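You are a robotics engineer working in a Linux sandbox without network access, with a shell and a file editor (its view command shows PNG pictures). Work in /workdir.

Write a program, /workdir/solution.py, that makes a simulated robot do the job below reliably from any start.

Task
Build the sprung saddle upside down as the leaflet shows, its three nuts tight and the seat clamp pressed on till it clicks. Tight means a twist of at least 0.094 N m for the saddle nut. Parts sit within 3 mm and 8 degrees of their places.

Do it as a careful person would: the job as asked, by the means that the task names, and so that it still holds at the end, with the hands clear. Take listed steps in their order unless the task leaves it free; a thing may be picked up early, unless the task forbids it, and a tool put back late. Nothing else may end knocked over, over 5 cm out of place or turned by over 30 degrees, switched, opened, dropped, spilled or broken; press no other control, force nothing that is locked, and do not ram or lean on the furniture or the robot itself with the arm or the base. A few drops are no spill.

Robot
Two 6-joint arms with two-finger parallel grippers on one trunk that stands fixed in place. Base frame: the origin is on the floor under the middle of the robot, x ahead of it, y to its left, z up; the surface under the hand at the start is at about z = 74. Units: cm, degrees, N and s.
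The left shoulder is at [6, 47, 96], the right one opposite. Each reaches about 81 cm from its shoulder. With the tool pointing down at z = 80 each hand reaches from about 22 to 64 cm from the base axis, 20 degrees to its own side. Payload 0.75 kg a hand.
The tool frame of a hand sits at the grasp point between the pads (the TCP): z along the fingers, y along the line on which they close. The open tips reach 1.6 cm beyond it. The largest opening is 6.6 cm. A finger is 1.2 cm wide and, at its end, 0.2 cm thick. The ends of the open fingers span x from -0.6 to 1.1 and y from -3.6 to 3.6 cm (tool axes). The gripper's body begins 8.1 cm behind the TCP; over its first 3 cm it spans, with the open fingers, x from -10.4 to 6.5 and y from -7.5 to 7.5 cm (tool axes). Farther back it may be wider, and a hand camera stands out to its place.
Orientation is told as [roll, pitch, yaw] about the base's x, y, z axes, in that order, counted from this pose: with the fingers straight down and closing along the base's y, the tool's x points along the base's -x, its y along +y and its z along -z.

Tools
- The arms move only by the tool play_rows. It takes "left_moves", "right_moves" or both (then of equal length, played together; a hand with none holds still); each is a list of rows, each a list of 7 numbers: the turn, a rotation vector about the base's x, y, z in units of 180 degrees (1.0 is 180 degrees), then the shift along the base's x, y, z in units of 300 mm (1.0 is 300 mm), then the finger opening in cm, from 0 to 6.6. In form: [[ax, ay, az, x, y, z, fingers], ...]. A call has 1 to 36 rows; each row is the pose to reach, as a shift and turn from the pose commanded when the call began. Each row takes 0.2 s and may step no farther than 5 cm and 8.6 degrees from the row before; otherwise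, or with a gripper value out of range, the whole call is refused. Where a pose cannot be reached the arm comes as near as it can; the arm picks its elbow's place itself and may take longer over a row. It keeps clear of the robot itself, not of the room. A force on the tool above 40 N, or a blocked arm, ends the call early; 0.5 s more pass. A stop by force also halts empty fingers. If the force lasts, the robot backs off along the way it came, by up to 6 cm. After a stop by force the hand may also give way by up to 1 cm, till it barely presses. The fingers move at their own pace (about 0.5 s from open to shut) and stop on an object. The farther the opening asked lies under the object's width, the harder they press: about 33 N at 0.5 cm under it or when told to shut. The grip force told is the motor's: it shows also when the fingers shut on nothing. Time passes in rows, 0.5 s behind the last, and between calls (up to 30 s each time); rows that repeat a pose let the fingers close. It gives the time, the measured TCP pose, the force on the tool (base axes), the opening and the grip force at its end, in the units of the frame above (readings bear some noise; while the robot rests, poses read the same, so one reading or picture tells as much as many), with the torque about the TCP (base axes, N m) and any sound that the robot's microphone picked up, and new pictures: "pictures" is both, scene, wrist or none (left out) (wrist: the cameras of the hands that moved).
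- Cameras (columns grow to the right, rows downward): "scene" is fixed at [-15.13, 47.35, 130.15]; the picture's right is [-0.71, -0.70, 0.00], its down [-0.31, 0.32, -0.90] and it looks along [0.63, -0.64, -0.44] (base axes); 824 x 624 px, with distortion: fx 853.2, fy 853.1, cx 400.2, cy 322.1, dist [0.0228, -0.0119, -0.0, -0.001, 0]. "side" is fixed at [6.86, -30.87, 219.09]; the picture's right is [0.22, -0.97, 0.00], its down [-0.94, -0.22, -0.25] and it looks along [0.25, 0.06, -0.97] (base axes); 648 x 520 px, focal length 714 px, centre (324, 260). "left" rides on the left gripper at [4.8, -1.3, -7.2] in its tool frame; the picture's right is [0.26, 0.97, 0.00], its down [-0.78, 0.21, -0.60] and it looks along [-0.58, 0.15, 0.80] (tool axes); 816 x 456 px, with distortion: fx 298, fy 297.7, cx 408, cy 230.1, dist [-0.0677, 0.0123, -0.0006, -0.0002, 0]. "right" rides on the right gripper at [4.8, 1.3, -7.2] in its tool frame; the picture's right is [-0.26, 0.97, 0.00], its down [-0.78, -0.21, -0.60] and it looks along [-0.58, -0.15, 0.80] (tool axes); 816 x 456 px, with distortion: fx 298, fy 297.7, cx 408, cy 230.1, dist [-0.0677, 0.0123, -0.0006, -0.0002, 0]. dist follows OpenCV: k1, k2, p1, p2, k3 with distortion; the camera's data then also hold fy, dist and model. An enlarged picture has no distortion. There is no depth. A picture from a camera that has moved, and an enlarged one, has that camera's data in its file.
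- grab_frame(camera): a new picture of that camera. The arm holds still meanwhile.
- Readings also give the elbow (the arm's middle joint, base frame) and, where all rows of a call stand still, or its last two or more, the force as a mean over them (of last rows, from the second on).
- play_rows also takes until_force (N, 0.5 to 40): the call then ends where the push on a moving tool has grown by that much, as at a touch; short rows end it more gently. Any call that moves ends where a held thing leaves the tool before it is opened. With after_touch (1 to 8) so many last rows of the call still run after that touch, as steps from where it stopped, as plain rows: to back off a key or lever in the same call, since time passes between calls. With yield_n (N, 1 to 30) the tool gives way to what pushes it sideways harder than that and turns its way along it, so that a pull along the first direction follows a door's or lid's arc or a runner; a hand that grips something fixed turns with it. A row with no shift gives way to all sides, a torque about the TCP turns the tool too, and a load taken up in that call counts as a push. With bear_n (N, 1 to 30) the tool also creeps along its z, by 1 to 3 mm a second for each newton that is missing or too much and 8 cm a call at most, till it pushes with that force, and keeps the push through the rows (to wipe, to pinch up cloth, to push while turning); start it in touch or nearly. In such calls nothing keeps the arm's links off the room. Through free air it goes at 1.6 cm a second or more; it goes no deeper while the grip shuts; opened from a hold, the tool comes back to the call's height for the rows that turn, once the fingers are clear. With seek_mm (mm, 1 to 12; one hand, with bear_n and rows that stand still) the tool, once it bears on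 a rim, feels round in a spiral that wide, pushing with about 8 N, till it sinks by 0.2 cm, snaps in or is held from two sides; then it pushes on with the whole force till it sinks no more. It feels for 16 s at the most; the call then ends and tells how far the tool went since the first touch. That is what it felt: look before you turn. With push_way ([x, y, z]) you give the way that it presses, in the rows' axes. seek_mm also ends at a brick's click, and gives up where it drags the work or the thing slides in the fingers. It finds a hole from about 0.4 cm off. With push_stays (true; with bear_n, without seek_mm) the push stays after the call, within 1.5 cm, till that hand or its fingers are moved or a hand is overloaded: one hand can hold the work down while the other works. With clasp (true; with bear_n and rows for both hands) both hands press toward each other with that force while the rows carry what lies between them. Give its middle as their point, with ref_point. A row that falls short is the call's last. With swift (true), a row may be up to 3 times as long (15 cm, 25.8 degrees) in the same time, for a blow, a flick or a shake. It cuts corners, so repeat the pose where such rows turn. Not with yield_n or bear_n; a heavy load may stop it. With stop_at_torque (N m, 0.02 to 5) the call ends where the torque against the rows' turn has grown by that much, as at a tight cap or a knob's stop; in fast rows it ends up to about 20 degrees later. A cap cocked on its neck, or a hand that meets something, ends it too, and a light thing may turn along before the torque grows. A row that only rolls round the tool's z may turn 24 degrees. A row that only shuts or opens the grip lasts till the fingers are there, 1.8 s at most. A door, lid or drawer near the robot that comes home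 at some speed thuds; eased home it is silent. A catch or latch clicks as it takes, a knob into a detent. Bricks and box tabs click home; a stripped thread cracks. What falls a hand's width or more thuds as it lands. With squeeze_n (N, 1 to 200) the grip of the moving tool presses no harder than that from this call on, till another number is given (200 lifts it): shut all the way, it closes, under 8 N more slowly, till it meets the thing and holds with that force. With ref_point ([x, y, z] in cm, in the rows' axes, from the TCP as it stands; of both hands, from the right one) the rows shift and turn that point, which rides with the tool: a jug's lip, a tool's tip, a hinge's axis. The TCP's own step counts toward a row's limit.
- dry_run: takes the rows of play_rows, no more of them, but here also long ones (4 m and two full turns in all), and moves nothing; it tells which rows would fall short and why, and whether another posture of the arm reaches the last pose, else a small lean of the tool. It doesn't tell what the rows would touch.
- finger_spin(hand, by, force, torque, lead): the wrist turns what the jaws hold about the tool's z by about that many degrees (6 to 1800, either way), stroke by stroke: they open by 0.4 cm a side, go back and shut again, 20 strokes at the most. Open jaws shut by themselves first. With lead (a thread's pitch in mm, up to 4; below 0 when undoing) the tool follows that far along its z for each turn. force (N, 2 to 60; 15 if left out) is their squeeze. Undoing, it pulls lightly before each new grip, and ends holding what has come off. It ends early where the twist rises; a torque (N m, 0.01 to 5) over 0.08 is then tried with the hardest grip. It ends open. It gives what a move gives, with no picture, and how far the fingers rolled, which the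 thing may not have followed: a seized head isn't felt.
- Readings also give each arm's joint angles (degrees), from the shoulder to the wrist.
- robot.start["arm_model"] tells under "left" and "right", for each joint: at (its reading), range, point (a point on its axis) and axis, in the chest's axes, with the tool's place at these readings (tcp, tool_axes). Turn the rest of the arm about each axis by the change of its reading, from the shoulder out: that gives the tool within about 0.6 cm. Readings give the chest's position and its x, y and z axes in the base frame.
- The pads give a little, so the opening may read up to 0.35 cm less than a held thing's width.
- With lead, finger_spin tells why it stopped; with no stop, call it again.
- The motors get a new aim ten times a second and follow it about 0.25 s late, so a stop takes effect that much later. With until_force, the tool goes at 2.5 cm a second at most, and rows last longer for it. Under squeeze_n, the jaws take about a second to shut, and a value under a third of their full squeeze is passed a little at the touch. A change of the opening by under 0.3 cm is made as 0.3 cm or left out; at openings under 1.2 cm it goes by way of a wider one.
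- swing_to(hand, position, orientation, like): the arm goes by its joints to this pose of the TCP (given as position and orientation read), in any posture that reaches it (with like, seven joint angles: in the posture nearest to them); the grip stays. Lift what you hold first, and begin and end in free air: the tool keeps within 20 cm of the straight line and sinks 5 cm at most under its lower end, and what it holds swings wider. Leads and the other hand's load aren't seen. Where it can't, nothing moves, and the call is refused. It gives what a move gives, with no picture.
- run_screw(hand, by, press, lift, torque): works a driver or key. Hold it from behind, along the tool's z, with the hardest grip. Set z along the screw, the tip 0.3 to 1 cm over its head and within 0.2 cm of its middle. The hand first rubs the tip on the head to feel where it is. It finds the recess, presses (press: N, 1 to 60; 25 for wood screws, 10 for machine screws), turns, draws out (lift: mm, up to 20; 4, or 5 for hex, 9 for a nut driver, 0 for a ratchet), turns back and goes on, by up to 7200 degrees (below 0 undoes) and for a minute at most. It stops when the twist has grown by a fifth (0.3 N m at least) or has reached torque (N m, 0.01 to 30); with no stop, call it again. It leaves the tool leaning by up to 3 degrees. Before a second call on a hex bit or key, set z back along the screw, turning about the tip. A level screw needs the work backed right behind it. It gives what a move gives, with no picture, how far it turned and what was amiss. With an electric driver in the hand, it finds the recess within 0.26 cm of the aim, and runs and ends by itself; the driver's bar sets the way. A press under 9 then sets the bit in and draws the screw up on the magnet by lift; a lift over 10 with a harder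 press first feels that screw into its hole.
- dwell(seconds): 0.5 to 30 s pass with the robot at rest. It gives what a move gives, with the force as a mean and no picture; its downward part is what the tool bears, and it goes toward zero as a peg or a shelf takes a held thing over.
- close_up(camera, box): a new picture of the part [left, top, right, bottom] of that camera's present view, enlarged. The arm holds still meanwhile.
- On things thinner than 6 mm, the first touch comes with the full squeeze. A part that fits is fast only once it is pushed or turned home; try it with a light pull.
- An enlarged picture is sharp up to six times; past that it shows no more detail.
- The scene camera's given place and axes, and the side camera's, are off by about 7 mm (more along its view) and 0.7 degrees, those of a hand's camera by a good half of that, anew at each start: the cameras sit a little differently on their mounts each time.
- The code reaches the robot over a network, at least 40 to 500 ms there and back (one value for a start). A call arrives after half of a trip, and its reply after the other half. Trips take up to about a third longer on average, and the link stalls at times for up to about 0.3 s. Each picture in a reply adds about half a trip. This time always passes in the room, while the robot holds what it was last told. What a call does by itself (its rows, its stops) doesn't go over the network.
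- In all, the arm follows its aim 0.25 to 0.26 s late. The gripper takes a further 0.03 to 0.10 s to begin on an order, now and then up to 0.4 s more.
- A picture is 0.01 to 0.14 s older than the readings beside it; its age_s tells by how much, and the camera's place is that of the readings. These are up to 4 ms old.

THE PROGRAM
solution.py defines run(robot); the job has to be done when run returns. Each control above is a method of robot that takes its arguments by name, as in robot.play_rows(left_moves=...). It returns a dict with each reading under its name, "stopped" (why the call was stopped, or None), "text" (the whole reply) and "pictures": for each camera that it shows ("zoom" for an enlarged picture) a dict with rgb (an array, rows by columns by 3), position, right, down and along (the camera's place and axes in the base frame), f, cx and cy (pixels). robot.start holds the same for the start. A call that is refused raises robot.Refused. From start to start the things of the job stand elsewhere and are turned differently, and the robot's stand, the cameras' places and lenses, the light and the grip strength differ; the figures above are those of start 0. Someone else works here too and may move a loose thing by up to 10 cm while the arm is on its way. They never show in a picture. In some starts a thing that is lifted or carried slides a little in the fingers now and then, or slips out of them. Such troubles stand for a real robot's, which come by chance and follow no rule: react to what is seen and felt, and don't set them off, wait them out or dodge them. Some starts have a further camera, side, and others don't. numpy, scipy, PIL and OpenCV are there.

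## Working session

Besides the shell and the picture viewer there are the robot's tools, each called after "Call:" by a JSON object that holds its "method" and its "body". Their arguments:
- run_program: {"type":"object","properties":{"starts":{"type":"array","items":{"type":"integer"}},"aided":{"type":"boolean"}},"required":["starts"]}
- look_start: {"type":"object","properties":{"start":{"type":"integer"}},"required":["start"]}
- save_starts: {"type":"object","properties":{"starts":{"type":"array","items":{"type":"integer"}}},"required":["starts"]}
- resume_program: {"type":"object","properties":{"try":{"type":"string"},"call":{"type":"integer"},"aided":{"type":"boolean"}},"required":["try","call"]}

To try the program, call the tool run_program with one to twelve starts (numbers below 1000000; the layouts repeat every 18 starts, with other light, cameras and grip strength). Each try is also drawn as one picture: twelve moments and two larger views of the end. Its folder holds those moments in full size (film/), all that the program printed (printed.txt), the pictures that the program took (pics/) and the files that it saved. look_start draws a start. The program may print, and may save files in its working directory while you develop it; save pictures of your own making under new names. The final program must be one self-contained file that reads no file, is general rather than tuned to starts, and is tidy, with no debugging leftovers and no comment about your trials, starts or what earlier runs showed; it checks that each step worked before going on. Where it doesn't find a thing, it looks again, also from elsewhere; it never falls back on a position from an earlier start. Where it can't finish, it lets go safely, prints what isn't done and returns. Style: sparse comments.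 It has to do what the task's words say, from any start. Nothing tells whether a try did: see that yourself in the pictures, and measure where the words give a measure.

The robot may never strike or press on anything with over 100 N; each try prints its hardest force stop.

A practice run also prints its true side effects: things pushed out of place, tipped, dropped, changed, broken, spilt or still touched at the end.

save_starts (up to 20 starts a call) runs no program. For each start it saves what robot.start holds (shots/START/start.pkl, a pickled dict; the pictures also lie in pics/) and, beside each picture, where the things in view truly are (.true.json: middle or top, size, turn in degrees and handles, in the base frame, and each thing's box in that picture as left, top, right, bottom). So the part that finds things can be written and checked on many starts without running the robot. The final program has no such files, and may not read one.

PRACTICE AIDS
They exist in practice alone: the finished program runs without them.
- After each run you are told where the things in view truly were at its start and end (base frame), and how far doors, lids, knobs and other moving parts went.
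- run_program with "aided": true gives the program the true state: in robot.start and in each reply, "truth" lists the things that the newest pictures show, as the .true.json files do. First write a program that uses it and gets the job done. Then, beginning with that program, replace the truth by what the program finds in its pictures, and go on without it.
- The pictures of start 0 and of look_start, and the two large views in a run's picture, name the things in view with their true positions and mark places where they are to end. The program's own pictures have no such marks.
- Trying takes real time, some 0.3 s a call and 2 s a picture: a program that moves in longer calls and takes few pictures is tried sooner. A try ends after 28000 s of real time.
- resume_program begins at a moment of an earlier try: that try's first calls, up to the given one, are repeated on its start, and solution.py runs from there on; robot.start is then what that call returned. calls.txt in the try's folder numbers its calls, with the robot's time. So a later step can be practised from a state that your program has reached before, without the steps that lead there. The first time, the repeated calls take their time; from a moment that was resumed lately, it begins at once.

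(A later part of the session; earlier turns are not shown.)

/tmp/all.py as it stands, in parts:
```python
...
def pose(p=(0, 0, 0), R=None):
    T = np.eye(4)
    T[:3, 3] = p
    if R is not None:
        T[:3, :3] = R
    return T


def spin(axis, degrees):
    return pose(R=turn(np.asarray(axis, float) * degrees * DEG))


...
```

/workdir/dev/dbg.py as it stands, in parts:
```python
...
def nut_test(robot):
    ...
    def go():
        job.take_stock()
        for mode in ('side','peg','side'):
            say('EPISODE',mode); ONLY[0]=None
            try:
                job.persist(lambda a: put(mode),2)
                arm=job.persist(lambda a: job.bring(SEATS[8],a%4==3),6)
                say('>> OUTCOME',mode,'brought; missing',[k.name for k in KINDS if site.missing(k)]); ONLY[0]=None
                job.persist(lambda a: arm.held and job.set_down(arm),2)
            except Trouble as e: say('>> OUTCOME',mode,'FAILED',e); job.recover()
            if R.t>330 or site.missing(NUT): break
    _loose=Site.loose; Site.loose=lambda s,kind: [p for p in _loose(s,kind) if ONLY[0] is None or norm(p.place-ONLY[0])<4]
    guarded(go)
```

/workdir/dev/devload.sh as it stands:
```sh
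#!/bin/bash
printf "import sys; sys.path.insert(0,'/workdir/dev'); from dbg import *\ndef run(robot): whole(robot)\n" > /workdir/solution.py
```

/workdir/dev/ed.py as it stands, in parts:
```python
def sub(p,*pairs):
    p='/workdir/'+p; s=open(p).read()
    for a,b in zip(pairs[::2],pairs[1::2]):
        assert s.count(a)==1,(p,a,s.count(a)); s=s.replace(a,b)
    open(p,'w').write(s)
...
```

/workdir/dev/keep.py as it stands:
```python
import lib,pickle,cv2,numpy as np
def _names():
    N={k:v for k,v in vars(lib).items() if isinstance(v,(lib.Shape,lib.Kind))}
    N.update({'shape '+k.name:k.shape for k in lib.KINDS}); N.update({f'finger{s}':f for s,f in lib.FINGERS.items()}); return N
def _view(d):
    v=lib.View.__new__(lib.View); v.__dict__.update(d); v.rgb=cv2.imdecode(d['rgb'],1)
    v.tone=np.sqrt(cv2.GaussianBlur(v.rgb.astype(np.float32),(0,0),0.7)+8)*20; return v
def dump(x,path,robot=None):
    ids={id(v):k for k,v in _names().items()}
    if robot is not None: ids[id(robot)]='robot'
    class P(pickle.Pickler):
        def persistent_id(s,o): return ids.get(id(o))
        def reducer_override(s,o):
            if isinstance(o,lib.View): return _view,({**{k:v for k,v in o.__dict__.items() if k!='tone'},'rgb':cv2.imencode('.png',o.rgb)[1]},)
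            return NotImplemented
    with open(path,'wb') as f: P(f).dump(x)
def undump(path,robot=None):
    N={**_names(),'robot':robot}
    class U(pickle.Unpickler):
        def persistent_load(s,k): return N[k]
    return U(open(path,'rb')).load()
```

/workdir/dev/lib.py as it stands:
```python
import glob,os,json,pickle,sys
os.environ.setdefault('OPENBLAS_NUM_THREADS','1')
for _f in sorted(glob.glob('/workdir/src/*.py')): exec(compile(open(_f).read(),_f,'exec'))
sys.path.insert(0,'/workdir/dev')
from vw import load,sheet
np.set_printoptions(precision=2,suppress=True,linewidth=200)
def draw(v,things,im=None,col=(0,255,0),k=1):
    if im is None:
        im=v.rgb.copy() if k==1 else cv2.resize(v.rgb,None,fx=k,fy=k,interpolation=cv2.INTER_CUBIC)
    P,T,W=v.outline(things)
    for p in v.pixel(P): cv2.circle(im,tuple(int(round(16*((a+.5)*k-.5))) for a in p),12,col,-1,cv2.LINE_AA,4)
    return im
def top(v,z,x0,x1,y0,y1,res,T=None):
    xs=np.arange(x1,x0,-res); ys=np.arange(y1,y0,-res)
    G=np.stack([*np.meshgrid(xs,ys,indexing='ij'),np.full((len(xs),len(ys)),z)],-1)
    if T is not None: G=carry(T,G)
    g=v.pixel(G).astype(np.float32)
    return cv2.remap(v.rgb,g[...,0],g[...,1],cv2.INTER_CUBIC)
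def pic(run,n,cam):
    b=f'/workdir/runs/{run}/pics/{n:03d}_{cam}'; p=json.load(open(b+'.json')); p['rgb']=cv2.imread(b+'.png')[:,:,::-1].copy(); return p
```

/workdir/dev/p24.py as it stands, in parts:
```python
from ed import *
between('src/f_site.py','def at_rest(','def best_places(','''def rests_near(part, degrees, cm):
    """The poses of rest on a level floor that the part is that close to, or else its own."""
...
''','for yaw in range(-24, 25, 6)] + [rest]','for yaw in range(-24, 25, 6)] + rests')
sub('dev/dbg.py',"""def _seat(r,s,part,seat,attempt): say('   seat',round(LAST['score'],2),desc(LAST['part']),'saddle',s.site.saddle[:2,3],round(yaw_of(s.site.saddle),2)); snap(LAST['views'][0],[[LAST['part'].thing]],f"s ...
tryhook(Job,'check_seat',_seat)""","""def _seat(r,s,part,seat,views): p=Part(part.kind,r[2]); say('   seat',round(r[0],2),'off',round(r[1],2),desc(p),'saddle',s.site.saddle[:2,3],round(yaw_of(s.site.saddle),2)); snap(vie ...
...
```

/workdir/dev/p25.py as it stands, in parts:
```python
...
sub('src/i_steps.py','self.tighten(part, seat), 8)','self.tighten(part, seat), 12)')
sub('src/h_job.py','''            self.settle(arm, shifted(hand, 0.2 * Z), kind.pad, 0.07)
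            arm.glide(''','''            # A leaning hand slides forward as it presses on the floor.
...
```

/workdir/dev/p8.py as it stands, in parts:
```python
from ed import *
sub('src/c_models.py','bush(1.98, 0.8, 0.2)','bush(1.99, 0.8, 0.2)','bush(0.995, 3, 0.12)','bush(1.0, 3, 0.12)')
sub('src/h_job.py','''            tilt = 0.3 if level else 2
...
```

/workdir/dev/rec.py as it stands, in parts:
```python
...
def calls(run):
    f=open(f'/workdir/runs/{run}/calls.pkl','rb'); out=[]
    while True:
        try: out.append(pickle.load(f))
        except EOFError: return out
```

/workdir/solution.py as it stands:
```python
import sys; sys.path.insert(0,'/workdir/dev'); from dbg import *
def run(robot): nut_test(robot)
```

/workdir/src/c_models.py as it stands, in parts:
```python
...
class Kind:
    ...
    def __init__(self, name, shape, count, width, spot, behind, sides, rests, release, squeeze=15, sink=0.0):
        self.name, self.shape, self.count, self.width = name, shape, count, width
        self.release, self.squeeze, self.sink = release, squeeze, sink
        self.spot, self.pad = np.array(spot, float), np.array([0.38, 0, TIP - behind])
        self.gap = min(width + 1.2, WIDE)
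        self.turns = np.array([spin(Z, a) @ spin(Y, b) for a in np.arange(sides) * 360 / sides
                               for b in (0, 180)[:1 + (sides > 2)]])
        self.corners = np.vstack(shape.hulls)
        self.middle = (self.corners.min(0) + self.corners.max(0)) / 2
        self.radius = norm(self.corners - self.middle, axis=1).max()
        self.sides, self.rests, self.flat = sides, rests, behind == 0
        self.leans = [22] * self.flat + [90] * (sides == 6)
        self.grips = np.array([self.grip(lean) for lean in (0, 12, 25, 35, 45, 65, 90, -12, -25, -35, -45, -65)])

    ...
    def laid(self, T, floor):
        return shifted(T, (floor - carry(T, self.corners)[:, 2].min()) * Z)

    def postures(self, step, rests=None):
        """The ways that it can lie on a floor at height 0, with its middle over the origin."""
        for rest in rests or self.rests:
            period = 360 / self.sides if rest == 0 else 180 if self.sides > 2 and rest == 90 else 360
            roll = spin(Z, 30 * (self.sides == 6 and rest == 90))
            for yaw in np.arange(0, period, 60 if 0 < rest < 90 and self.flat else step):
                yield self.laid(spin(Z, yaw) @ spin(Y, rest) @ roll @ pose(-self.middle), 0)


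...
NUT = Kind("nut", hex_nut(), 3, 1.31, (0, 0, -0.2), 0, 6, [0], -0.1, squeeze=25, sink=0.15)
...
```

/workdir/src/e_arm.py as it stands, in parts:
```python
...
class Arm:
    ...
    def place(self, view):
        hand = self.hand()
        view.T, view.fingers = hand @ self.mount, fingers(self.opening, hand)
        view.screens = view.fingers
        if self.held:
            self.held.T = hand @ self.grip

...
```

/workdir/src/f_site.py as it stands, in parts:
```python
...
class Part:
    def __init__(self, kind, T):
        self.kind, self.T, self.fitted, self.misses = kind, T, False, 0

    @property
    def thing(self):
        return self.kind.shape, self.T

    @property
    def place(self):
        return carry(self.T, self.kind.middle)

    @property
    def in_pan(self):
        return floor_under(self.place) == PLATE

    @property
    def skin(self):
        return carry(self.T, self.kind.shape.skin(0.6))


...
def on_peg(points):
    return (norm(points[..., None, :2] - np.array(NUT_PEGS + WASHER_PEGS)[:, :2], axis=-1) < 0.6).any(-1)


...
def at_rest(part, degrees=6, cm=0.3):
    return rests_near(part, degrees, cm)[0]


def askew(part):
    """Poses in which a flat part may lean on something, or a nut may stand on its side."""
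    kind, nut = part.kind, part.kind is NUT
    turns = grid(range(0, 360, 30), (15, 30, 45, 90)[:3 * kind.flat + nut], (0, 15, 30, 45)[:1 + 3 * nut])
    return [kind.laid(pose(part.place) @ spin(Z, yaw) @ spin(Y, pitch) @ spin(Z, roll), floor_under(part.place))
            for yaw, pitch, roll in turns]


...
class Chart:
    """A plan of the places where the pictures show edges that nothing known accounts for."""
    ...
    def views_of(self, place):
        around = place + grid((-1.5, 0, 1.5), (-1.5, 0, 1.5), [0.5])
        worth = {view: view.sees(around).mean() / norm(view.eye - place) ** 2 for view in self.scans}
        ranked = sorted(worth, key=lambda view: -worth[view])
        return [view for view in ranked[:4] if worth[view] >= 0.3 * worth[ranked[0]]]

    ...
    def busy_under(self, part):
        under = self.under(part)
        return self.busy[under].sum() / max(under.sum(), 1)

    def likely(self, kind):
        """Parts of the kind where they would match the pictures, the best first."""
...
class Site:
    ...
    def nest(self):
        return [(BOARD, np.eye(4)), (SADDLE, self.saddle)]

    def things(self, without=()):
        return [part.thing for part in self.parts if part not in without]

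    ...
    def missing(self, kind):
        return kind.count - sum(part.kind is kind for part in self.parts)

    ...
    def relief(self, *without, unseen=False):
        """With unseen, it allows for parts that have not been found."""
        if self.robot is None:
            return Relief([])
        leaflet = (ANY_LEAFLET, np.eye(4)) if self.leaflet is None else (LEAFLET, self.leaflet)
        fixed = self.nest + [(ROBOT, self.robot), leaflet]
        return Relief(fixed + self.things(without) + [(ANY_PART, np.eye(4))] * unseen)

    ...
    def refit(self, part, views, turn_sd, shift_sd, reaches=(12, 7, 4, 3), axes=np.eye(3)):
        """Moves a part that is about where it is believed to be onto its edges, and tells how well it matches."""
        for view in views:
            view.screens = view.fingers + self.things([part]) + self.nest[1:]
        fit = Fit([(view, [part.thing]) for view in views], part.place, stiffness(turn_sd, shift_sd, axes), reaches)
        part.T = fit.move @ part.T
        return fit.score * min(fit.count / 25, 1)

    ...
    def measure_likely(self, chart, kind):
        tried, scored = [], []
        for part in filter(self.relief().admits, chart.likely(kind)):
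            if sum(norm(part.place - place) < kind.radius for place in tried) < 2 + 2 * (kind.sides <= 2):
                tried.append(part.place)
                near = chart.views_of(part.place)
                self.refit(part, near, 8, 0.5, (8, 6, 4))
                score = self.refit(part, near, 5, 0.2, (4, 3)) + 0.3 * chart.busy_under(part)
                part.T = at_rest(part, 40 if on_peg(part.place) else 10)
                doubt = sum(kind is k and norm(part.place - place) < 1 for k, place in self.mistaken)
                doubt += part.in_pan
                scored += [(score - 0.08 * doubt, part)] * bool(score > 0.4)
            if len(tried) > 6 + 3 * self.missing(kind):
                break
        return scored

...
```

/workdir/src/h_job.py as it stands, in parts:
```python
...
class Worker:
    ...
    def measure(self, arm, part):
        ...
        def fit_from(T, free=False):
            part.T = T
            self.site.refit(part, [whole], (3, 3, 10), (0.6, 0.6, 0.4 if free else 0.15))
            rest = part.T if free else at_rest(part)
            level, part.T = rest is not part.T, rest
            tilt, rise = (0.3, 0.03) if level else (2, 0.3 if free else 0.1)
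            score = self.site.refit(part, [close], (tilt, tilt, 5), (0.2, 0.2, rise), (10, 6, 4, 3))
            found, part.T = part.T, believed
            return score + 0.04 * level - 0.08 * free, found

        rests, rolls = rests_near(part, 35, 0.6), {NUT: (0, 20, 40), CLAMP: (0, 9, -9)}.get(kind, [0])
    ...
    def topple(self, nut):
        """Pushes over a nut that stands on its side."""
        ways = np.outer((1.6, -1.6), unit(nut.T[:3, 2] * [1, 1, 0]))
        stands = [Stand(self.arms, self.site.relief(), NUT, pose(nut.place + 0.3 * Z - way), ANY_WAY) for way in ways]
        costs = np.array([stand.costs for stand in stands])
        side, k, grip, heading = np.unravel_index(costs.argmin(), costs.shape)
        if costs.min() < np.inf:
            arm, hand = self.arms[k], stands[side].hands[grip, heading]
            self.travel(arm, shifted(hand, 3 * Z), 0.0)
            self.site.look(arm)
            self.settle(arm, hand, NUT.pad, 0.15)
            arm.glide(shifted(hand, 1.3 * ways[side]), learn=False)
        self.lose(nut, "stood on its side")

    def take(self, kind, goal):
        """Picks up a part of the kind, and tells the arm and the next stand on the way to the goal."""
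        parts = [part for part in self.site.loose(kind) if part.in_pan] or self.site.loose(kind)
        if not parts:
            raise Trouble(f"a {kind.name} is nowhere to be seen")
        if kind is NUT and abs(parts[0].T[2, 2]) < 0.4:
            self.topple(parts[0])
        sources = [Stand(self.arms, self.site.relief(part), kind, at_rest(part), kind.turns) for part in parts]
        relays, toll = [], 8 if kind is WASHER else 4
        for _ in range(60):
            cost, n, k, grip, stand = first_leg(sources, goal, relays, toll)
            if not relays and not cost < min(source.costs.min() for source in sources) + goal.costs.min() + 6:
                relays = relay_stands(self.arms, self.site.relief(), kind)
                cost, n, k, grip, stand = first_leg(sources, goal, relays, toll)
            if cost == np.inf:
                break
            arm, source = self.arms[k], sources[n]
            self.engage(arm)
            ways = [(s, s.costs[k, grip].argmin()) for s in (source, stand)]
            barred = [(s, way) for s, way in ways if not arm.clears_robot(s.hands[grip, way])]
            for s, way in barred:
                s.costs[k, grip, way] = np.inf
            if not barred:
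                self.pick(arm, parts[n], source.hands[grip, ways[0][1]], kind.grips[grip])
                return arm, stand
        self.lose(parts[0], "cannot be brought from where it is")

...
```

View /tmp/m.png

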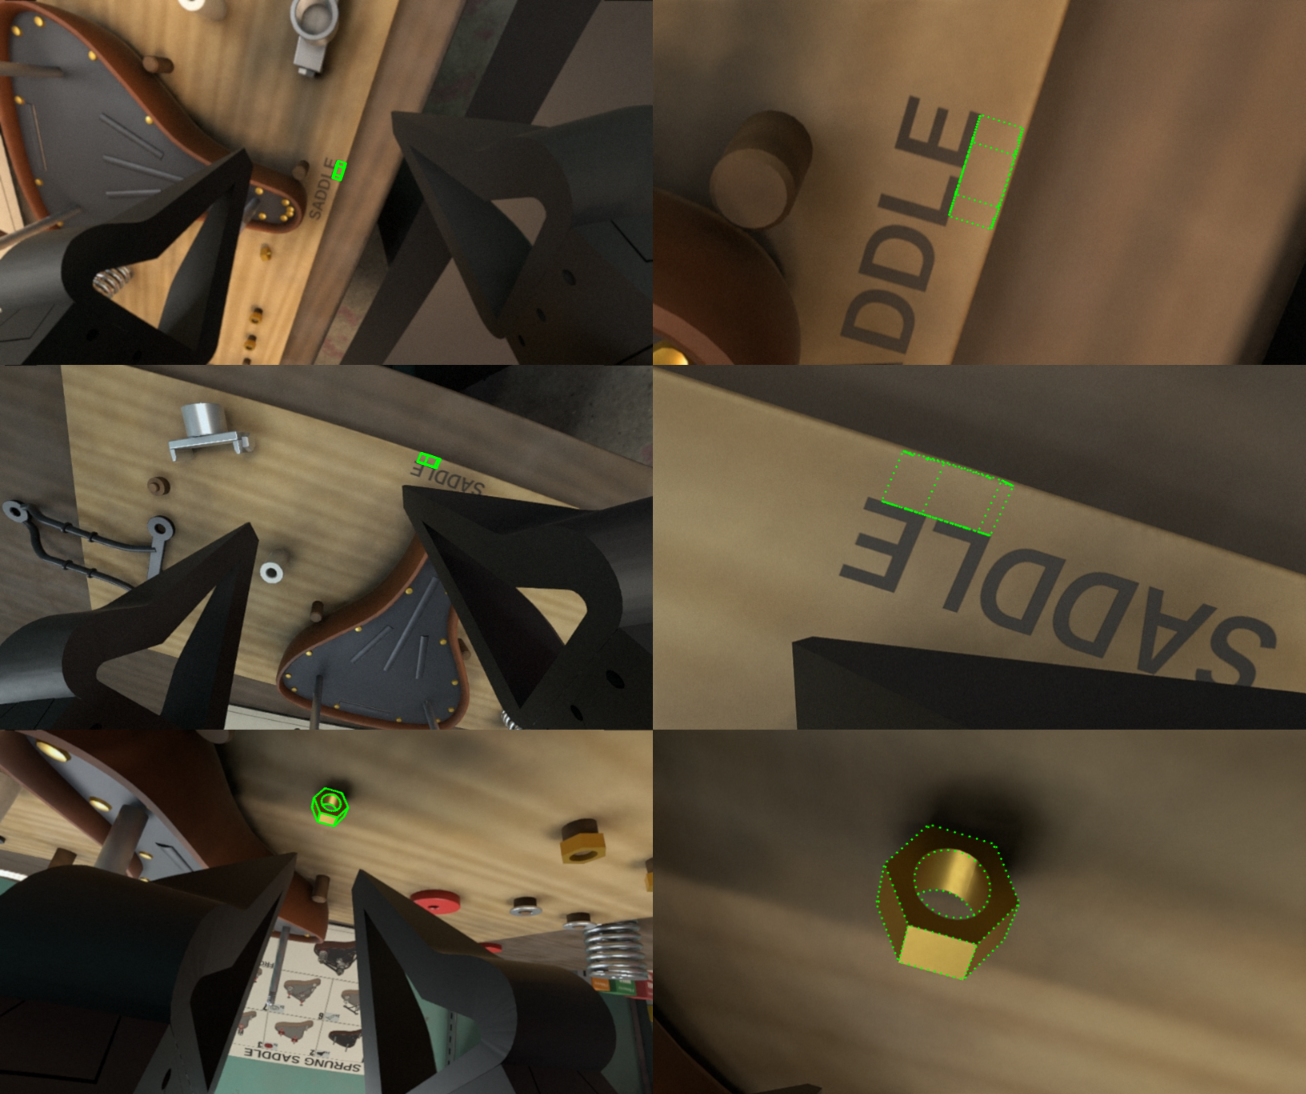

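```bash
cd /workdir; grep -h -B1 -A3 "survey" runs/032_start{0,3,8,16,1,7}/log.txt >/dev/null; for r in 0 1 3 7 8 16; do echo $r; grep -E "sight.*tilt (8|9)[0-9]\.|find_parts cpu" runs/032_start$r/log.txt | cut -c1-120; done
cat > dev/n2.py <<'E'
from e1 import *
NUT.leans=eval(sys.argv[1])
for f,p in eval(sys.argv[2]):
    views,low,high,site=undump(f'/workdir/runs/032_start{f}.pkl')
    for view in views: view.screens = view.fingers + site.things() + site.nest[1:]+[(LEAFLET, site.leaflet)]
    chart=Chart(views,site.nest,low,high,False); out=[]; seen=[]
    for part in filter(site.relief().admits, chart.likely(NUT)):
        if any(norm(part.place-q)<.9 for q in seen): continue
        seen.append(part.place); near=chart.views_of(part.place); site.refit(part, near, 8, 0.5, (8, 6, 4)); s=site.refit(part, near, 5, 0.2, (4, 3))
        out.append(('*' if norm(part.place[:2]-p)<1.2 else '')+f'{s:.2f}/{chart.busy_under(part):.2f}@{part.place[0]:.0f},{part.place[1]:.0f}')
        if len(seen)>9: break
    print(f,out)
E
```

```text
0
[36 69s]   find_parts cpu 35.8 missing ['spring', 'nut', 'seat clamp'] leaflet (array([30.9 ,  8.46]), 8)
[46 119s]    sight 0.65 find_parts seat clamp [ -6.1  -15.52  76.34] yaw 10 tilt 89.8 err [ 0.   -0.02  0.04] yaw 100.0 
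[76 168s]    sight 0.41 sight nut [-7.82 28.08 75.77] yaw 124 tilt 83.1 err [-0.02  0.08  0.27] yaw 30.0 tilt 90
[86 200s]   find_parts cpu 2.9 missing ['nut'] leaflet (array([30.9 ,  8.46]), 8)
[89 207s]    sight 0.66 find_parts nut [-7.9  28.04 75.56] yaw 120 tilt 89.6 err [-0.1   0.04  0.06] yaw 30.0 tilt 90
[150 316s]   find_parts cpu 2.4 missing ['nut'] leaflet (array([30.9 ,  8.46]), 8)
1
[36 63s]   find_parts cpu 35.4 missing ['spring', 'nut', 'seat clamp'] leaflet (array([29.52,  3.  ]), -2)
[47 115s]    sight 0.53 find_parts spring [20.71 29.27 75.74] yaw -1 tilt 89.8 err [ 0.01 -0.03  0.04] yaw 89.0 tilt 90
[71 156s]    sight 0.57 sight nut [-10.1    8.4   75.52] yaw 30 tilt 89.6 err [-0.1  -0.    0.02] yaw 120.0 tilt 90
[79 172s]   find_parts cpu 4.0 missing ['nut'] leaflet (array([29.52,  3.  ]), -2)
[82 178s]    sight 0.47 find_parts nut [-14.57  -2.56  75.66] yaw -179 tilt 86.2 err [ -4.57 -10.96   0.16] yaw 120.0 ti
[134 252s]   find_parts cpu 1.9 missing ['nut'] leaflet (array([29.52,  3.  ]), -2)
3
[36 59s]   find_parts cpu 26.8 missing ['spring', 'seat clamp'] leaflet (array([29.98,  7.34]), -8)
[43 101s]    sight 0.72 find_parts seat clamp [-12.4  -13.61  76.34] yaw -61 tilt 89.8 err [ 0.   -0.01  0.04] yaw 29.0 
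[66 133s]    sight 0.63 sight nut [-7.6  13.91 75.57] yaw -122 tilt 89.9 err [-0.    0.01  0.07] yaw 148.0 tilt 90
[74 148s]   find_parts cpu 3.6 missing ['nut'] leaflet (array([29.98,  7.34]), -8)
[77 154s]    sight 0.08 find_parts nut [-15.36  20.42  74.47] yaw -177 tilt 85.5 err [-4.86  2.42 -1.53] yaw -90.0 tilt 
[80 161s]    sight 0.11 find_parts nut [-15.36  20.07  74.49] yaw -3 tilt 85.3 err [-4.86  2.07 -1.51] yaw -90.0 tilt 0
[83 166s]    sight 0.69 find_parts nut [-7.59 13.83 75.49] yaw 58 tilt 89.8 err [ 0.01 -0.07 -0.01] yaw 148.0 tilt 90
[100 194s]   find_parts cpu 2.5 missing [] leaflet (array([29.98,  7.34]), -8)
[164 293s]   find_parts cpu 2.2 missing [] leaflet (array([29.98,  7.34]), -8)
7
[36 62s]   find_parts cpu 22.4 missing ['nut', 'seat clamp'] leaflet (array([30.2 ,  6.55]), 5)
[46 102s]    sight 0.55 find_parts seat clamp [-11.88 -18.73  76.36] yaw -159 tilt 89.7 err [0.02 0.07 0.06] yaw -69.0 t
[74 141s]    sight 0.62 sight nut [-7.88  7.64 75.54] yaw 180 tilt 89.5 err [0.02 0.04 0.04] yaw -117.0 tilt 90
[82 156s]   find_parts cpu 3.6 missing ['nut'] leaflet (array([30.2 ,  6.55]), 5)
[86 169s]    sight 0.18 find_parts nut [-14.58  -2.26  75.97] yaw -2 tilt 87.6 err [-6.68 -9.86  0.47] yaw -117.0 tilt 9
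[89 173s]    sight 0.09 find_parts nut [-15.33   8.1   74.57] yaw -3 tilt 85.5 err [-7.43  0.5  -0.93] yaw -117.0 tilt 9
[92 178s]    sight 0.48 find_parts nut [-14.52  -2.46  76.12] yaw -2 tilt 86.9 err [ -6.62 -10.06   0.62] yaw -117.0 til
[147 254s]   find_parts cpu 1.8 missing ['nut'] leaflet (array([30.2 ,  6.55]), 5)
[168 302s]   find_parts cpu 8.7 missing ['nut'] leaflet (array([30.2 ,  6.55]), 5)
8
[36 60s]   find_parts cpu 32.4 missing ['seat clamp'] leaflet (array([31.07,  8.64]), 7)
[64 131s]    sight 0.66 sight nut [ 0.4  27.97 75.57] yaw 90 tilt 89.8 err [ 0.   -0.03  0.07] yaw 0.0 tilt 90
[73 157s]   find_parts cpu 2.5 missing ['nut'] leaflet (array([31.07,  8.64]), 7)
[76 162s]    sight 0.66 find_parts nut [ 0.34 27.99 75.6 ] yaw 90 tilt 89.9 err [-0.06 -0.01  0.1 ] yaw 0.0 tilt 90
[91 195s]   find_parts cpu 2.0 missing [] leaflet (array([31.07,  8.64]), 7)
[165 285s]   find_parts cpu 2.1 missing [] leaflet (array([31.07,  8.64]), 7)
[215 354s]    sight 0.68 sight nut [-5.62 25.9  75.57] yaw 92 tilt 89.7 err [-0.02  0.    0.07] yaw -178.0 tilt 90
[224 379s]   find_parts cpu 2.4 missing ['nut'] leaflet (array([31.07,  8.64]), 7)
[252 448s]   find_parts cpu 9.9 missing ['nut'] leaflet (array([31.07,  8.64]), 7)
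[255 461s]    sight 0.48 find_parts nut [-5.64 25.87 75.56] yaw 91 tilt 87.8 err [-0.04 -0.03  0.06] yaw -178.0 tilt 90
[270 493s]   find_parts cpu 2.0 missing [] leaflet (array([31.07,  8.64]), 7)
16
[37 66s]   find_parts cpu 30.6 missing ['rail frame', 'seat clamp'] leaflet (array([27.24,  6.01]), 0)
[44 106s]    sight 0.63 find_parts seat clamp [  4.75 -15.68  76.34] yaw 180 tilt 89.9 err [0.05 0.02 0.04] yaw -91.0 ti
[68 142s]    sight 0.65 sight nut [-5.77 15.65 75.55] yaw -0 tilt 89.6 err [0.03 0.05 0.05] yaw 92.0 tilt 90
[77 165s]   find_parts cpu 3.2 missing ['nut'] leaflet (array([27.24,  6.01]), 0)
[80 171s]    sight 0.5 find_parts nut [-15.41   3.62  74.28] yaw -4 tilt 83.9 err [ -4.91 -14.38  -1.72] yaw -90.0 tilt 
[134 256s]   find_parts cpu 2.2 missing [] leaflet (array([27.24,  6.01]), 0)
[183 333s]    sight 0.68 sight nut [-5.6  25.9  75.55] yaw -90 tilt 89.8 err [-0.   -0.    0.05] yaw 180.0 tilt 90
[191 355s]   find_parts cpu 2.4 missing ['nut'] leaflet (array([27.24,  6.01]), 0)
[194 362s]    sight 0.8 find_parts nut [-5.65 25.97 75.59] yaw 90 tilt 89.8 err [-0.05  0.07  0.09] yaw 180.0 tilt 90
[211 398s]   find_parts cpu 2.4 missing ['nut'] leaflet (array([27.24,  6.01]), 0)
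```

```bash
cd /workdir; L="[('0/views_86',(-7.8,28)),('1/views_79',(-10,8.4)),('3/views_74',(-7.6,13.9)),('7/views_82',(-7.9,7.6)),('8/views_73',(.4,28)),('8/views_224',(-5.6,25.9)),('16/views_77',(-5.8,15.6)),('16/views_191',(-5.6,25.9))]"; python dev/n2.py "[22]" "$L" & python dev/n2.py "[22,90]" "$L" > /tmp/n2.txt; wait; echo; cat /tmp/n2.txt
```

```text
0/views_86 ['*0.27/0.17@-8,28', '0.30/0.09@-11,24', '0.12/0.11@-4,24', '0.16/0.12@-21,15', '0.19/0.12@-4,29', '0.16/0.08@-14,32', '0.12/0.19@-20,35', '0.17/0.15@-21,22', '0.44/0.06@-10,18', '0.11/0.08@-11,24']
1/views_79 ['*0.26/0.17@-10,8', '0.17/0.13@-14,-3', '0.21/0.21@-14,-1', '0.19/0.16@-14,3', '0.28/0.20@-14,1', '0.16/0.17@-20,8', '0.06/0.12@-20,1', '0.17/0.17@-20,9', '0.11/0.11@-20,-2', '0.08/0.13@-4,17']
3/views_74 ['*0.15/0.15@-8,14', '0.24/0.19@-13,3', '0.10/0.15@-20,5', '0.16/0.15@-20,9', '0.21/0.10@-3,23', '0.22/0.20@-21,18', '0.09/0.10@5,17', '0.19/0.17@-20,11', '0.24/0.22@-14,2', '0.14/0.11@-20,4']
7/views_82 ['*0.25/0.19@-8,8', '0.23/0.17@-14,3', '0.22/0.16@-14,-3', '0.26/0.26@-14,-1', '0.43/0.07@-11,18', '0.21/0.15@-21,6', '0.19/0.21@-14,2', '0.12/0.09@-1,17', '0.05/0.10@-2,18', '0.16/0.15@-21,11']
8/views_73 ['0.26/0.08@-10,29', '*0.18/0.17@1,28', '*0.12/0.15@-0,28', '0.19/0.10@-10,18', '0.12/0.10@-7,37', '0.28/0.08@-3,24', '0.11/0.12@5,33', '0.13/0.11@5,32', '0.55/0.15@6,19', '0.24/0.08@4,20']
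8/views_224 ['0.40/0.10@-10,18', '0.24/0.10@-11,24', '0.27/0.08@-11,29', '*0.20/0.21@-6,26', '0.25/0.18@-3,24', '0.17/0.12@6,20', '0.15/0.11@-7,37', '0.14/0.07@-15,32', '0.20/0.14@-3,29', '0.17/0.11@2,32']
16/views_77 ['*0.26/0.13@-6,16', '0.16/0.16@-14,3', '0.26/0.06@-10,23', '0.27/0.12@-10,29', '0.23/0.19@-3,28', '0.14/0.06@-10,18', '0.20/0.06@-3,23', '0.20/0.11@4,25', '0.08/0.15@5,14', '0.40/0.12@5,14']
16/views_191 ['0.26/0.19@-6,16', '0.25/0.09@-11,18', '*0.27/0.22@-6,26', '0.31/0.10@-11,23', '0.29/0.08@-11,29', '0.30/0.09@-11,24', '0.72/0.07@-12,14', '0.21/0.12@-3,23', '0.22/0.13@-3,24', '0.00/0.11@5,26']

0/views_86 ['0.41/0.10@-15,19', '*0.51/0.20@-8,28', '0.42/0.09@-15,28', '0.30/0.09@-11,24', '0.30/0.13@-5,32', '0.22/0.06@3,33', '0.34/0.08@-1,32', '0.33/0.12@-5,29', '0.14/0.09@-4,30', '0.20/0.09@-5,24']
1/views_79 ['*0.26/0.17@-10,8', '0.43/0.14@-15,-2', '0.45/0.18@-15,-2', '0.38/0.08@-15,7', '0.45/0.12@-15,1', '0.46/0.09@-15,20', '0.17/0.10@-5,16', '0.17/0.08@-13,4', '0.21/0.21@-14,-1', '0.43/0.07@-15,15']
3/views_74 ['0.58/0.12@-15,20', '0.48/0.11@-15,5', '0.45/0.11@-15,11', '0.45/0.13@-15,15', '0.41/0.20@-15,3', '*0.15/0.15@-8,14', '0.50/0.20@-15,1', '0.55/0.12@-15,17', '0.42/0.15@-20,7', '0.58/0.17@-15,24']
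7/views_82 ['0.46/0.19@-15,1', '0.53/0.08@-15,8', '0.55/0.20@-15,-2', '*0.25/0.19@-8,8', '0.49/0.09@-15,19', '0.47/0.08@-15,-5', '0.23/0.17@-14,3', '0.36/0.08@-15,16', '0.38/0.07@-15,13', '0.54/0.11@-15,-2']
8/views_73 ['*0.57/0.21@0,28', '0.26/0.08@-10,29', '0.25/0.11@-7,37', '0.14/0.09@-10,24', '0.17/0.09@5,31', '0.19/0.10@-10,18', '0.09/0.08@-2,29', '0.34/0.09@4,20', '0.22/0.11@5,32', '0.19/0.07@-10,29']
8/views_224 ['0.40/0.10@-10,18', '0.25/0.07@-15,19', '0.29/0.07@-15,26', '0.27/0.07@-15,30', '0.28/0.08@2,31', '0.24/0.10@-11,24', '0.35/0.15@6,19', '0.27/0.08@-11,29', '0.29/0.06@-15,22', '*0.56/0.24@-6,26']
16/views_77 ['0.43/0.11@-15,6', '*0.41/0.16@-6,16', '0.28/0.15@-15,3', '0.38/0.09@-15,19', '0.42/0.09@-15,25', '0.26/0.06@-10,23', '0.27/0.12@-10,29', '0.00/0.08@2,27', '0.30/0.07@-15,11', '0.23/0.09@-4,28']
16/views_191 ['0.51/0.20@-6,16', '0.44/0.07@-15,25', '0.42/0.07@-15,19', '0.25/0.09@-11,18', '0.42/0.06@-15,14', '*0.59/0.25@-6,26', '0.40/0.06@-9,32', '0.31/0.10@-11,23', '0.29/0.08@-11,29', '0.53/0.06@-5,32']
```

```bash
cd /workdir; python - <<'E'
import sys; sys.path.insert(0,'dev')
from ed import *
sub('src/c_models.py',
"""        self.leans = [22] * self.flat + [90] * (sides == 6)
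""","""        self.leans = [22] * self.flat
""",
"""            period = 360 / self.sides if rest == 0 else 180 if self.sides > 2 and rest == 90 else 360
            roll = spin(Z, 30 * (self.sides == 6 and rest == 90))
            for yaw in np.arange(0, period, 60 if 0 < rest < 90 and self.flat else step):
                yield self.laid(spin(Z, yaw) @ spin(Y, rest) @ roll @ pose(-self.middle), 0)
""","""            period = 360 / self.sides if rest == 0 else 180 if self.sides > 2 and rest == 90 else 360
            for yaw in np.arange(0, period, 60 if rest in self.leans else step):
                yield self.laid(spin(Z, yaw) @ spin(Y, rest) @ pose(-self.middle), 0)
""")
sub('src/f_site.py',
"""    @property
    def skin(self):""","""    @property
    def on_edge(self):
        return self.kind is NUT and abs(self.T[2, 2]) < 0.4

    @property
    def skin(self):""",
"""                part.T = at_rest(part, 40 if on_peg(part.place) else 10)
""","""                if kind is NUT and self.last_lost is not None:
                    score = max(score, 0.45 - 0.007 * len(tried))  # it may stand on edge
                part.T = at_rest(part, 40 if on_peg(part.place) else 10)
""")
sub('src/h_job.py',
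"""            found, part.T = part.T, believed
            return score + 0.04 * level - 0.08 * free, found
""","""            score += 0.04 * level - 0.08 * free - 0.15 * part.on_edge
            found, part.T = part.T, believed
            return score, found
""",
"""        if kind is NUT and abs(parts[0].T[2, 2]) < 0.4:
            self.topple(parts[0])
""","""        for part in parts:
            if part.on_edge:
                self.topple(part)
""","Pushes over a nut that stands on its side.","Pushes over a nut that stands on edge.",'"stood on its side"','"stood on edge"')
sub('src/f_site.py',"or a nut may stand on its side","or a nut may stand on edge")
sub('dev/dbg.py',"if ONLY[0] is None or norm(p.place-ONLY[0])<4]","if ONLY[0] is None or norm(p.place-ONLY[0])<4] or (ONLY[0] is not None and not site.missing(NUT) and [[p for p in site.parts if p.kind is NUT][-1]]) or []",
"for mode in ('side','peg','side')","for mode in ('side','side','side')","R.t>330","R.t>270")
E
python dev/e1.py sight nut 032_ | tail -40
```

```text
032_start0/cases/0076_measure.pkl nut 0.26 [-0.27 -0.01  0.34] -4.9
032_start1/cases/0071_measure.pkl nut 0.42 [-0.1  -0.    0.02] -0.4
032_start1/cases/0082_measure.pkl nut 0.32 [ -4.57 -10.96   0.16] -3.8
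032_start1/cases/0126_measure.pkl nut 0.56 [ 0.03  0.06 -0.09] -10.4
032_start16/cases/0080_measure.pkl nut 0.35 [ -4.91 -14.38  -1.72] 83.9
032_start16/cases/0123_measure.pkl nut 0.18 [ 0.36 -1.71  0.82] 0.0
032_start3/cases/0077_measure.pkl nut 0.08 [-4.86  2.42 -1.53] 85.5
032_start3/cases/0080_measure.pkl nut -0.04 [-4.86  2.07 -1.51] 85.3
032_start7/cases/0086_measure.pkl nut 0.18 [-6.68 -9.86  0.47] -2.4
032_start7/cases/0089_measure.pkl nut -0.06 [-7.43  0.5  -0.93] -4.5
032_start7/cases/0092_measure.pkl nut 0.33 [ -6.62 -10.06   0.62] -3.1
032_start8/cases/0227_measure.pkl nut 0.2 [-2.35 -1.97  0.36] 4.8
032_start8/cases/0230_measure.pkl nut 0.13 [-2.42 -1.85  0.49] 1.3
032_start8/cases/0255_measure.pkl nut 0.33 [-0.04 -0.03  0.06] -2.2
nut 77 score [-0.06  0.3   0.65] xy [ 0.05  3.05 15.19] z [-1.72 -0.01  0.03  0.08  0.82] tilt [ 0.14  3.4  85.46] cpu 0.8
```

Call:
{"method": "run_program", "body": {"starts": [1,7,16,3], "aided": true}}

```text
start 1: the program ran to its end; ended at 401 s after 209 calls; force stops 0; side effects: none; picture: runs/033_start1/film.png
truly, at the start (base frame, cm): spring cushion middle [27.0, 22.2, 74.4], turned -61.0 degrees; coil spring middle [60.2, 12.3, 75.7], turned 89.0 degrees; saddle washer middle [36.0, 12.0, 75.8], turned -90.0 degrees; spring cushion middle [36.6, -0.3, 75.3], turned -68.0 degrees; coil spring middle [46.6, 0.6, 77.4], turned 21.0 degrees; saddle washer middle [36.0, 6.5, 75.8], turned -90.0 degrees; nose spacer middle [37.5, -28.9, 76.4], turned 139.0 degrees; rail frame middle [39.5, -46.4, 75.3], turned 128.0 degrees; saddle nut middle [29.0, 12.0, 76.0], turned -90.0 degrees; saddle nut middle [29.0, 6.5, 76.0], turned -90.0 degrees; saddle nut middle [29.0, 1.0, 76.0], turned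 -90.0 degrees; seat clamp middle [29.5, -29.5, 76.6], turned -90.0 degrees; saddle top middle [39.1, -16.0, 80.5], turned -90.0 degrees; saddle board middle [39.5, -17.0, 76.4], turned -90.0 degrees; saddle leaflet middle [68.8, -13.9, 87.3], turned -92.0 degrees
truly, at the end (base frame, cm): spring cushion middle [27.0, 22.2, 74.4], turned -61.0 degrees; coil spring middle [60.2, 12.3, 75.7], turned 89.0 degrees; saddle washer middle [36.0, 12.0, 75.8], turned -90.0 degrees; spring cushion middle [36.6, -0.3, 75.3], turned -68.0 degrees; coil spring middle [46.6, 0.6, 77.4], turned 21.0 degrees; saddle washer middle [36.0, 6.5, 75.8], turned -90.0 degrees; nose spacer middle [37.5, -28.9, 76.4], turned 139.0 degrees; rail frame middle [39.5, -46.4, 75.3], turned 128.0 degrees; saddle nut middle [29.6, -9.0, 75.2], turned -120.0 degrees; saddle nut middle [27.6, 9.0, 75.2], turned -150.0 degrees; saddle nut middle [29.0, 1.0, 76.0], turned -90.0 degrees; seat clamp middle [29.5, -29.5, 76.6], turned -90.0 degrees; saddle board middle [39.5, -17.0, 76.4], turned -90.0 degrees; saddle top middle [39.1, -16.0, 80.5], turned -90.0 degrees
[87 190s] >> the nut stood on edge
[117 246s] >> OUTCOME side brought; missing []
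[172 338s] >> the nut stood on edge
[199 388s] >> OUTCOME side brought; missing []

start 7: the program ran to its end; ended at 386 s after 222 calls; force stops 0; side effects: none; picture: runs/033_start7/film.png
truly, at the start (base frame, cm): spring cushion middle [58.4, 25.2, 74.4], turned -173.0 degrees; coil spring middle [42.2, 22.9, 76.5], turned 77.0 degrees; saddle washer middle [41.0, 17.0, 75.8], turned -90.0 degrees; spring cushion middle [44.7, 6.3, 75.3], turned 95.0 degrees; coil spring middle [54.4, 9.9, 77.4], turned 61.0 degrees; saddle washer middle [41.0, 11.5, 75.8], turned -90.0 degrees; nose spacer middle [41.9, -23.7, 76.4], turned -104.0 degrees; rail frame middle [46.7, -44.0, 74.9], turned -8.0 degrees; saddle nut middle [34.0, 17.0, 76.0], turned -90.0 degrees; saddle nut middle [34.0, 11.5, 76.0], turned -90.0 degrees; saddle nut middle [34.0, 6.0, 76.0], turned -90.0 degrees; seat clamp middle [32.6, -30.8, 76.3], turned -69.0 degrees; saddle top middle [44.1, -11.0, 80.5], turned -90.0 degrees; saddle board middle [44.5, -12.0, 76.4], turned -90.0 degrees
truly, at the end (base frame, cm): spring cushion middle [58.4, 25.2, 74.4], turned -173.0 degrees; coil spring middle [42.2, 22.9, 76.5], turned 77.0 degrees; saddle washer middle [41.0, 17.0, 75.8], turned -90.0 degrees; spring cushion middle [44.7, 6.3, 75.3], turned 95.0 degrees; coil spring middle [54.4, 9.9, 77.4], turned 61.0 degrees; saddle washer middle [41.0, 11.5, 75.8], turned -90.0 degrees; nose spacer middle [41.9, -23.7, 76.4], turned -104.0 degrees; rail frame middle [46.7, -44.0, 74.9], turned -8.0 degrees; saddle nut middle [34.4, -18.1, 75.2], turned -150.0 degrees; saddle nut middle [34.0, 11.4, 76.0], turned -85.0 degrees; saddle nut middle [32.4, 13.8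, 75.2], turned 150.0 degrees; seat clamp middle [32.7, -31.0, 76.4], turned -69.0 degrees; saddle board middle [44.5, -12.0, 76.4], turned -90.0 degrees; saddle top middle [44.1, -11.0, 80.5], turned -90.0 degrees
[94 187s] >> the nut stood on edge
[131 250s] >> OUTCOME side brought; missing []
[182 329s] >> the nut stood on edge
[211 373s] >> OUTCOME side brought; missing []

start 16: the program ran to its end; ended at 383 s after 209 calls; force stops 0; side effects: none; picture: runs/033_start16/film.png
truly, at the start (base frame, cm): spring cushion middle [50.0, 6.8, 75.3], turned 156.0 degrees; coil spring middle [54.3, 14.9, 76.5], turned -76.0 degrees; saddle washer middle [36.0, 7.0, 75.8], turned -90.0 degrees; spring cushion middle [42.8, 4.3, 75.3], turned -21.0 degrees; coil spring middle [47.7, -6.5, 77.4], turned -177.0 degrees; saddle washer middle [36.0, 1.5, 75.8], turned -90.0 degrees; nose spacer middle [43.4, -7.6, 76.4], turned 84.0 degrees; rail frame middle [44.8, -55.3, 74.9], turned -12.0 degrees; saddle nut middle [29.0, 7.0, 76.0], turned -90.0 degrees; saddle nut middle [29.0, 1.5, 76.0], turned -90.0 degrees; saddle nut middle [29.0, -4.0, 76.0], turned -90.0 degrees; seat clamp middle [44.2, -37.7, 76.3], turned -91.0 degrees; saddle top middle [39.1, -21.0, 80.5], turned -90.0 degrees; saddle board middle [39.5, -22.0, 76.4], turned -90.0 degrees; saddle leaflet middle [66.5, -15.8, 87.3], turned -90.0 degrees
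truly, at the end (base frame, cm): spring cushion middle [50.0, 6.8, 75.3], turned 156.0 degrees; coil spring middle [54.3, 14.9, 76.5], turned -76.0 degrees; saddle washer middle [36.0, 7.0, 75.8], turned -90.0 degrees; spring cushion middle [42.8, 4.3, 75.3], turned -21.0 degrees; coil spring middle [47.7, -6.5, 77.4], turned -177.0 degrees; saddle washer middle [36.0, 1.5, 75.8], turned -90.0 degrees; nose spacer middle [43.4, -7.6, 76.4], turned 84.0 degrees; rail frame middle [44.8, -55.3, 74.9], turned -12.0 degrees; saddle nut middle [29.5, -10.1, 75.2], turned 121.0 degrees; saddle nut middle [27.6, -8.1, 75.2], turned -60.0 degrees; saddle nut middle [29.0, -4.0, 76.0], turned -90.0 degrees; seat clamp middle [44.2, -37.9, 76.4], turned -91.0 degrees; saddle board middle [39.5, -22.0, 76.4], turned -90.0 degrees; saddle top middle [39.1, -21.0, 80.5], turned -90.0 degrees; saddle leaflet middle [66.5, -15.8, 87.3], turned -90.0 degrees
[86 183s] >> the nut stood on edge
[115 228s] >> OUTCOME side brought; missing []
[171 322s] >> the nut stood on edge
[199 370s] >> OUTCOME side brought; missing []

start 3: the program ran to its end; ended at 374 s after 209 calls; force stops 0; side effects: none; picture: runs/033_start3/film.png
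truly, at the start (base frame, cm): spring cushion middle [39.7, 32.3, 74.4], turned 131.0 degrees; coil spring middle [55.3, 33.3, 76.5], turned -68.0 degrees; saddle washer middle [41.0, 22.0, 75.8], turned -90.0 degrees; spring cushion middle [50.4, 11.5, 75.3], turned 103.0 degrees; coil spring middle [56.1, 8.9, 77.4], turned 86.0 degrees; saddle washer middle [41.0, 16.5, 75.8], turned -90.0 degrees; nose spacer middle [27.5, 19.1, 75.0], turned -90.0 degrees; rail frame middle [41.2, -35.9, 75.4], turned -118.0 degrees; saddle nut middle [34.0, 22.0, 76.0], turned -90.0 degrees; saddle nut middle [34.0, 16.5, 76.0], turned -90.0 degrees; saddle nut middle [34.0, 11.0, 76.0], turned -90.0 degrees; seat clamp middle [32.1, -20.6, 76.3], turned 29.0 degrees; saddle top middle [44.1, -6.0, 80.5], turned -90.0 degrees; saddle board middle [44.5, -7.0, 76.4], turned -90.0 degrees; saddle leaflet middle [74.3, 0.4, 87.3], turned -98.0 degrees
truly, at the end (base frame, cm): spring cushion middle [39.7, 32.3, 74.4], turned 131.0 degrees; coil spring middle [55.3, 33.3, 76.5], turned -68.0 degrees; saddle washer middle [40.9, 22.0, 75.8], turned -90.0 degrees; spring cushion middle [50.3, 11.5, 75.3], turned 103.0 degrees; coil spring middle [56.0, 8.9, 77.4], turned 86.0 degrees; saddle washer middle [40.9, 16.5, 75.8], turned -90.0 degrees; nose spacer middle [27.5, 19.1, 75.0], turned -90.0 degrees; rail frame middle [41.2, -35.9, 75.4], turned -118.0 degrees; saddle nut middle [34.5, -13.1, 75.2], turned -90.0 degrees; saddle nut middle [35.5, 12.8, 75.2], turned 87.0 degrees; saddle nut middle [42.5, -17.0, 75.2], turned -30.0 degrees; seat clamp middle [32.2, -20.6, 76.4], turned 29.0 degrees; saddle board middle [44.5, -7.0, 76.4], turned -90.0 degrees; saddle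 top middle [44.1, -6.0, 80.5], turned -90.0 degrees; saddle leaflet middle [74.3, 0.4, 87.3], turned -98.0 degrees
[81 158s] >> the nut stood on edge
[111 212s] >> OUTCOME side brought; missing []
[170 314s] >> the nut stood on edge
[199 361s] >> OUTCOME side brought; missing []
```

```bash
cd /workdir; cat dev/rec.py; python - <<'E'
import sys,glob,collections; sys.path.insert(0,'dev')
from rec import calls
C=collections.Counter()
for r in sorted(glob.glob('runs/029_*')+glob.glob('runs/022_*')+glob.glob('runs/031_*')):
    try: L=calls(r.split('/')[1])
    except Exception as e: print(r,e); continue
    for c in L:
        rep=[x for x in (c if isinstance(c,(list,tuple)) else c.values()) if isinstance(x,dict) and 'text' in x]
        if rep and rep[0].get('heard'): C[str(rep[0]['heard'])[:80]]+=1
print(C)
E
grep -h "press " runs/029_*/log.txt | cut -c1-120
```

```text
import pickle,time
class Rec:
    """dev only: logs every call"""
    def __init__(s,robot):
        s._r=robot; s.start=robot.start; s.Refused=robot.Refused; s._f=open('calls.pkl','wb'); s.n=0; s.t=0; s.truth=robot.start.get('truth')
        pickle.dump(('start',{},{k:v for k,v in robot.start.items() if k!='pictures'}),s._f)
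    def __getattr__(s,name):
        f=getattr(s._r,name)
        def g(**k):
            r=f(**k); s.n+=1; s.t=r.get('t',s.t); s.truth=r.get('truth') or s.truth
            pickle.dump((name,k,{a:b for a,b in r.items() if a!='pictures'}),s._f); s._f.flush(); return r
        return g
def calls(run):
    f=open(f'/workdir/runs/{run}/calls.pkl','rb'); out=[]
    while True:
        try: out.append(pickle.load(f))
        except EOFError: return out
Counter({'snap': 13, 'thud': 2})
[828 1412s]      press 18 [6.3, 3.3, 19.1] None [-0.2   1.03 87.72]
[829 1414s]      press 22 [2.4, 0.4, 19.6] None [-0.21  1.02 87.72]
[830 1416s]      press 26 [-0.9, 0.4, 18.6] snap [-0.17  1.01 87.63]
[798 1378s]      press 18 [2.8, 1.0, 19.7] None [ 0.27  1.12 87.51]
[799 1380s]      press 22 [2.1, 1.1, 19.4] None [ 0.24  1.11 87.48]
[800 1382s]      press 26 [3.2, 2.4, 19.9] None [ 0.19  1.09 87.28]
[801 1384s]      press 30 [1.9, -0.1, 23.3] snap [ 0.22  1.05 87.14]
[781 1202s]      press 18 [-0.9, -1.9, 15.6] None [-0.39  1.1  87.67]
[782 1204s]      press 22 [3.4, 0.7, 19.6] None [-0.38  1.09 87.64]
[783 1206s]      press 26 [1.9, 1.1, 19.8] None [-0.39  1.05 87.58]
[784 1207s]      press 30 [1.0, 0.9, 20.9] None [-0.44  1.04 87.32]
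[785 1209s]      press 34 [0.5, 1.1, 28.4] snap [-0.37  1.05 87.23]
[962 1465s]      press 18 [-3.4, -2.6, 15.3] None [ 0.37  0.74 87.63]
[963 1467s]      press 22 [-0.9, -0.2, 18.9] None [ 0.37  0.74 87.59]
[964 1468s]      press 26 [-2.4, -2.3, 18.7] None [ 0.34  0.75 87.39]
[965 1470s]      press 30 [4.6, 2.6, 26.8] snap [ 0.36  0.72 87.15]
[971 1500s]      press 18 [-0.3, -0.9, 16.9] None [ 0.34  0.75 87.56]
[972 1502s]      press 22 [3.2, 3.3, 19.7] None [ 0.34  0.76 87.55]
[973 1504s]      press 26 [-0.2, -1.6, 18.9] None [ 0.33  0.75 87.47]
[974 1506s]      press 30 [-0.6, -1.0, 20.1] None [ 0.3   0.74 87.23]
[975 1508s]      press 34 [5.3, 4.5, 28.1] snap [ 0.33  0.78 87.12]
[791 1305s]      press 18 [0.7, 1.3, 18.4] None [ 0.33  0.77 87.55]
[792 1307s]      press 22 [0.5, 0.4, 19.2] None [ 0.34  0.76 87.51]
[793 1309s]      press 26 [0.9, 1.5, 20.3] None [ 0.33  0.76 87.47]
[794 1310s]      press 30 [2.0, 1.7, 22.4] None [ 0.3   0.74 87.24]
[795 1312s]      press 34 [0.4, -1.1, 27.8] snap [ 0.31  0.74 87.18]
[844 1286s]      press 18 [1.0, 0.6, 17.5] None [ 0.4   0.85 87.61]
[845 1288s]      press 22 [-0.1, -0.3, 20.3] None [ 0.41  0.85 87.6 ]
[846 1290s]      press 26 [-1.4, -1.8, 21.2] None [ 0.41  0.85 87.59]
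[847 1292s]      press 30 [1.5, 1.0, 22.8] None [ 0.39  0.84 87.57]
[848 1293s]      press 34 [2.0, 2.0, 23.3] None [ 0.36  0.82 87.42]
[849 1295s]      press 38 [2.0, 1.5, 27.4] snap [ 0.38  0.81 87.29]
[960 1512s]      press 18 [-1.4, -1.0, 13.4] None [ 0.2   0.7  87.53]
[961 1514s]      press 22 [1.6, 0.4, 19.9] None [ 0.21  0.69 87.52]
[962 1516s]      press 26 [-0.7, -1.2, 20.6] None [ 0.21  0.7  87.5 ]
[963 1518s]      press 30 [0.6, 0.8, 21.2] None [ 0.22  0.68 87.4 ]
[964 1519s]      press 34 [-2.2, -1.2, 22.3] None [ 0.18  0.69 87.2 ]
[965 1521s]      press 38 [4.3, 3.9, 33.3] snap [ 0.23  0.69 87.14]
```

```bash
cd /workdir; cp -r src /tmp/src_v7; dev/devload.sh; cat solution.py; df -h /workdir | tail -1; du -sh runs
```

```text
import sys; sys.path.insert(0,'/workdir/dev'); from dbg import *
def run(robot): whole(robot)
/dev/vda        252G   12G   70G  14% /
8.8G	runs
```

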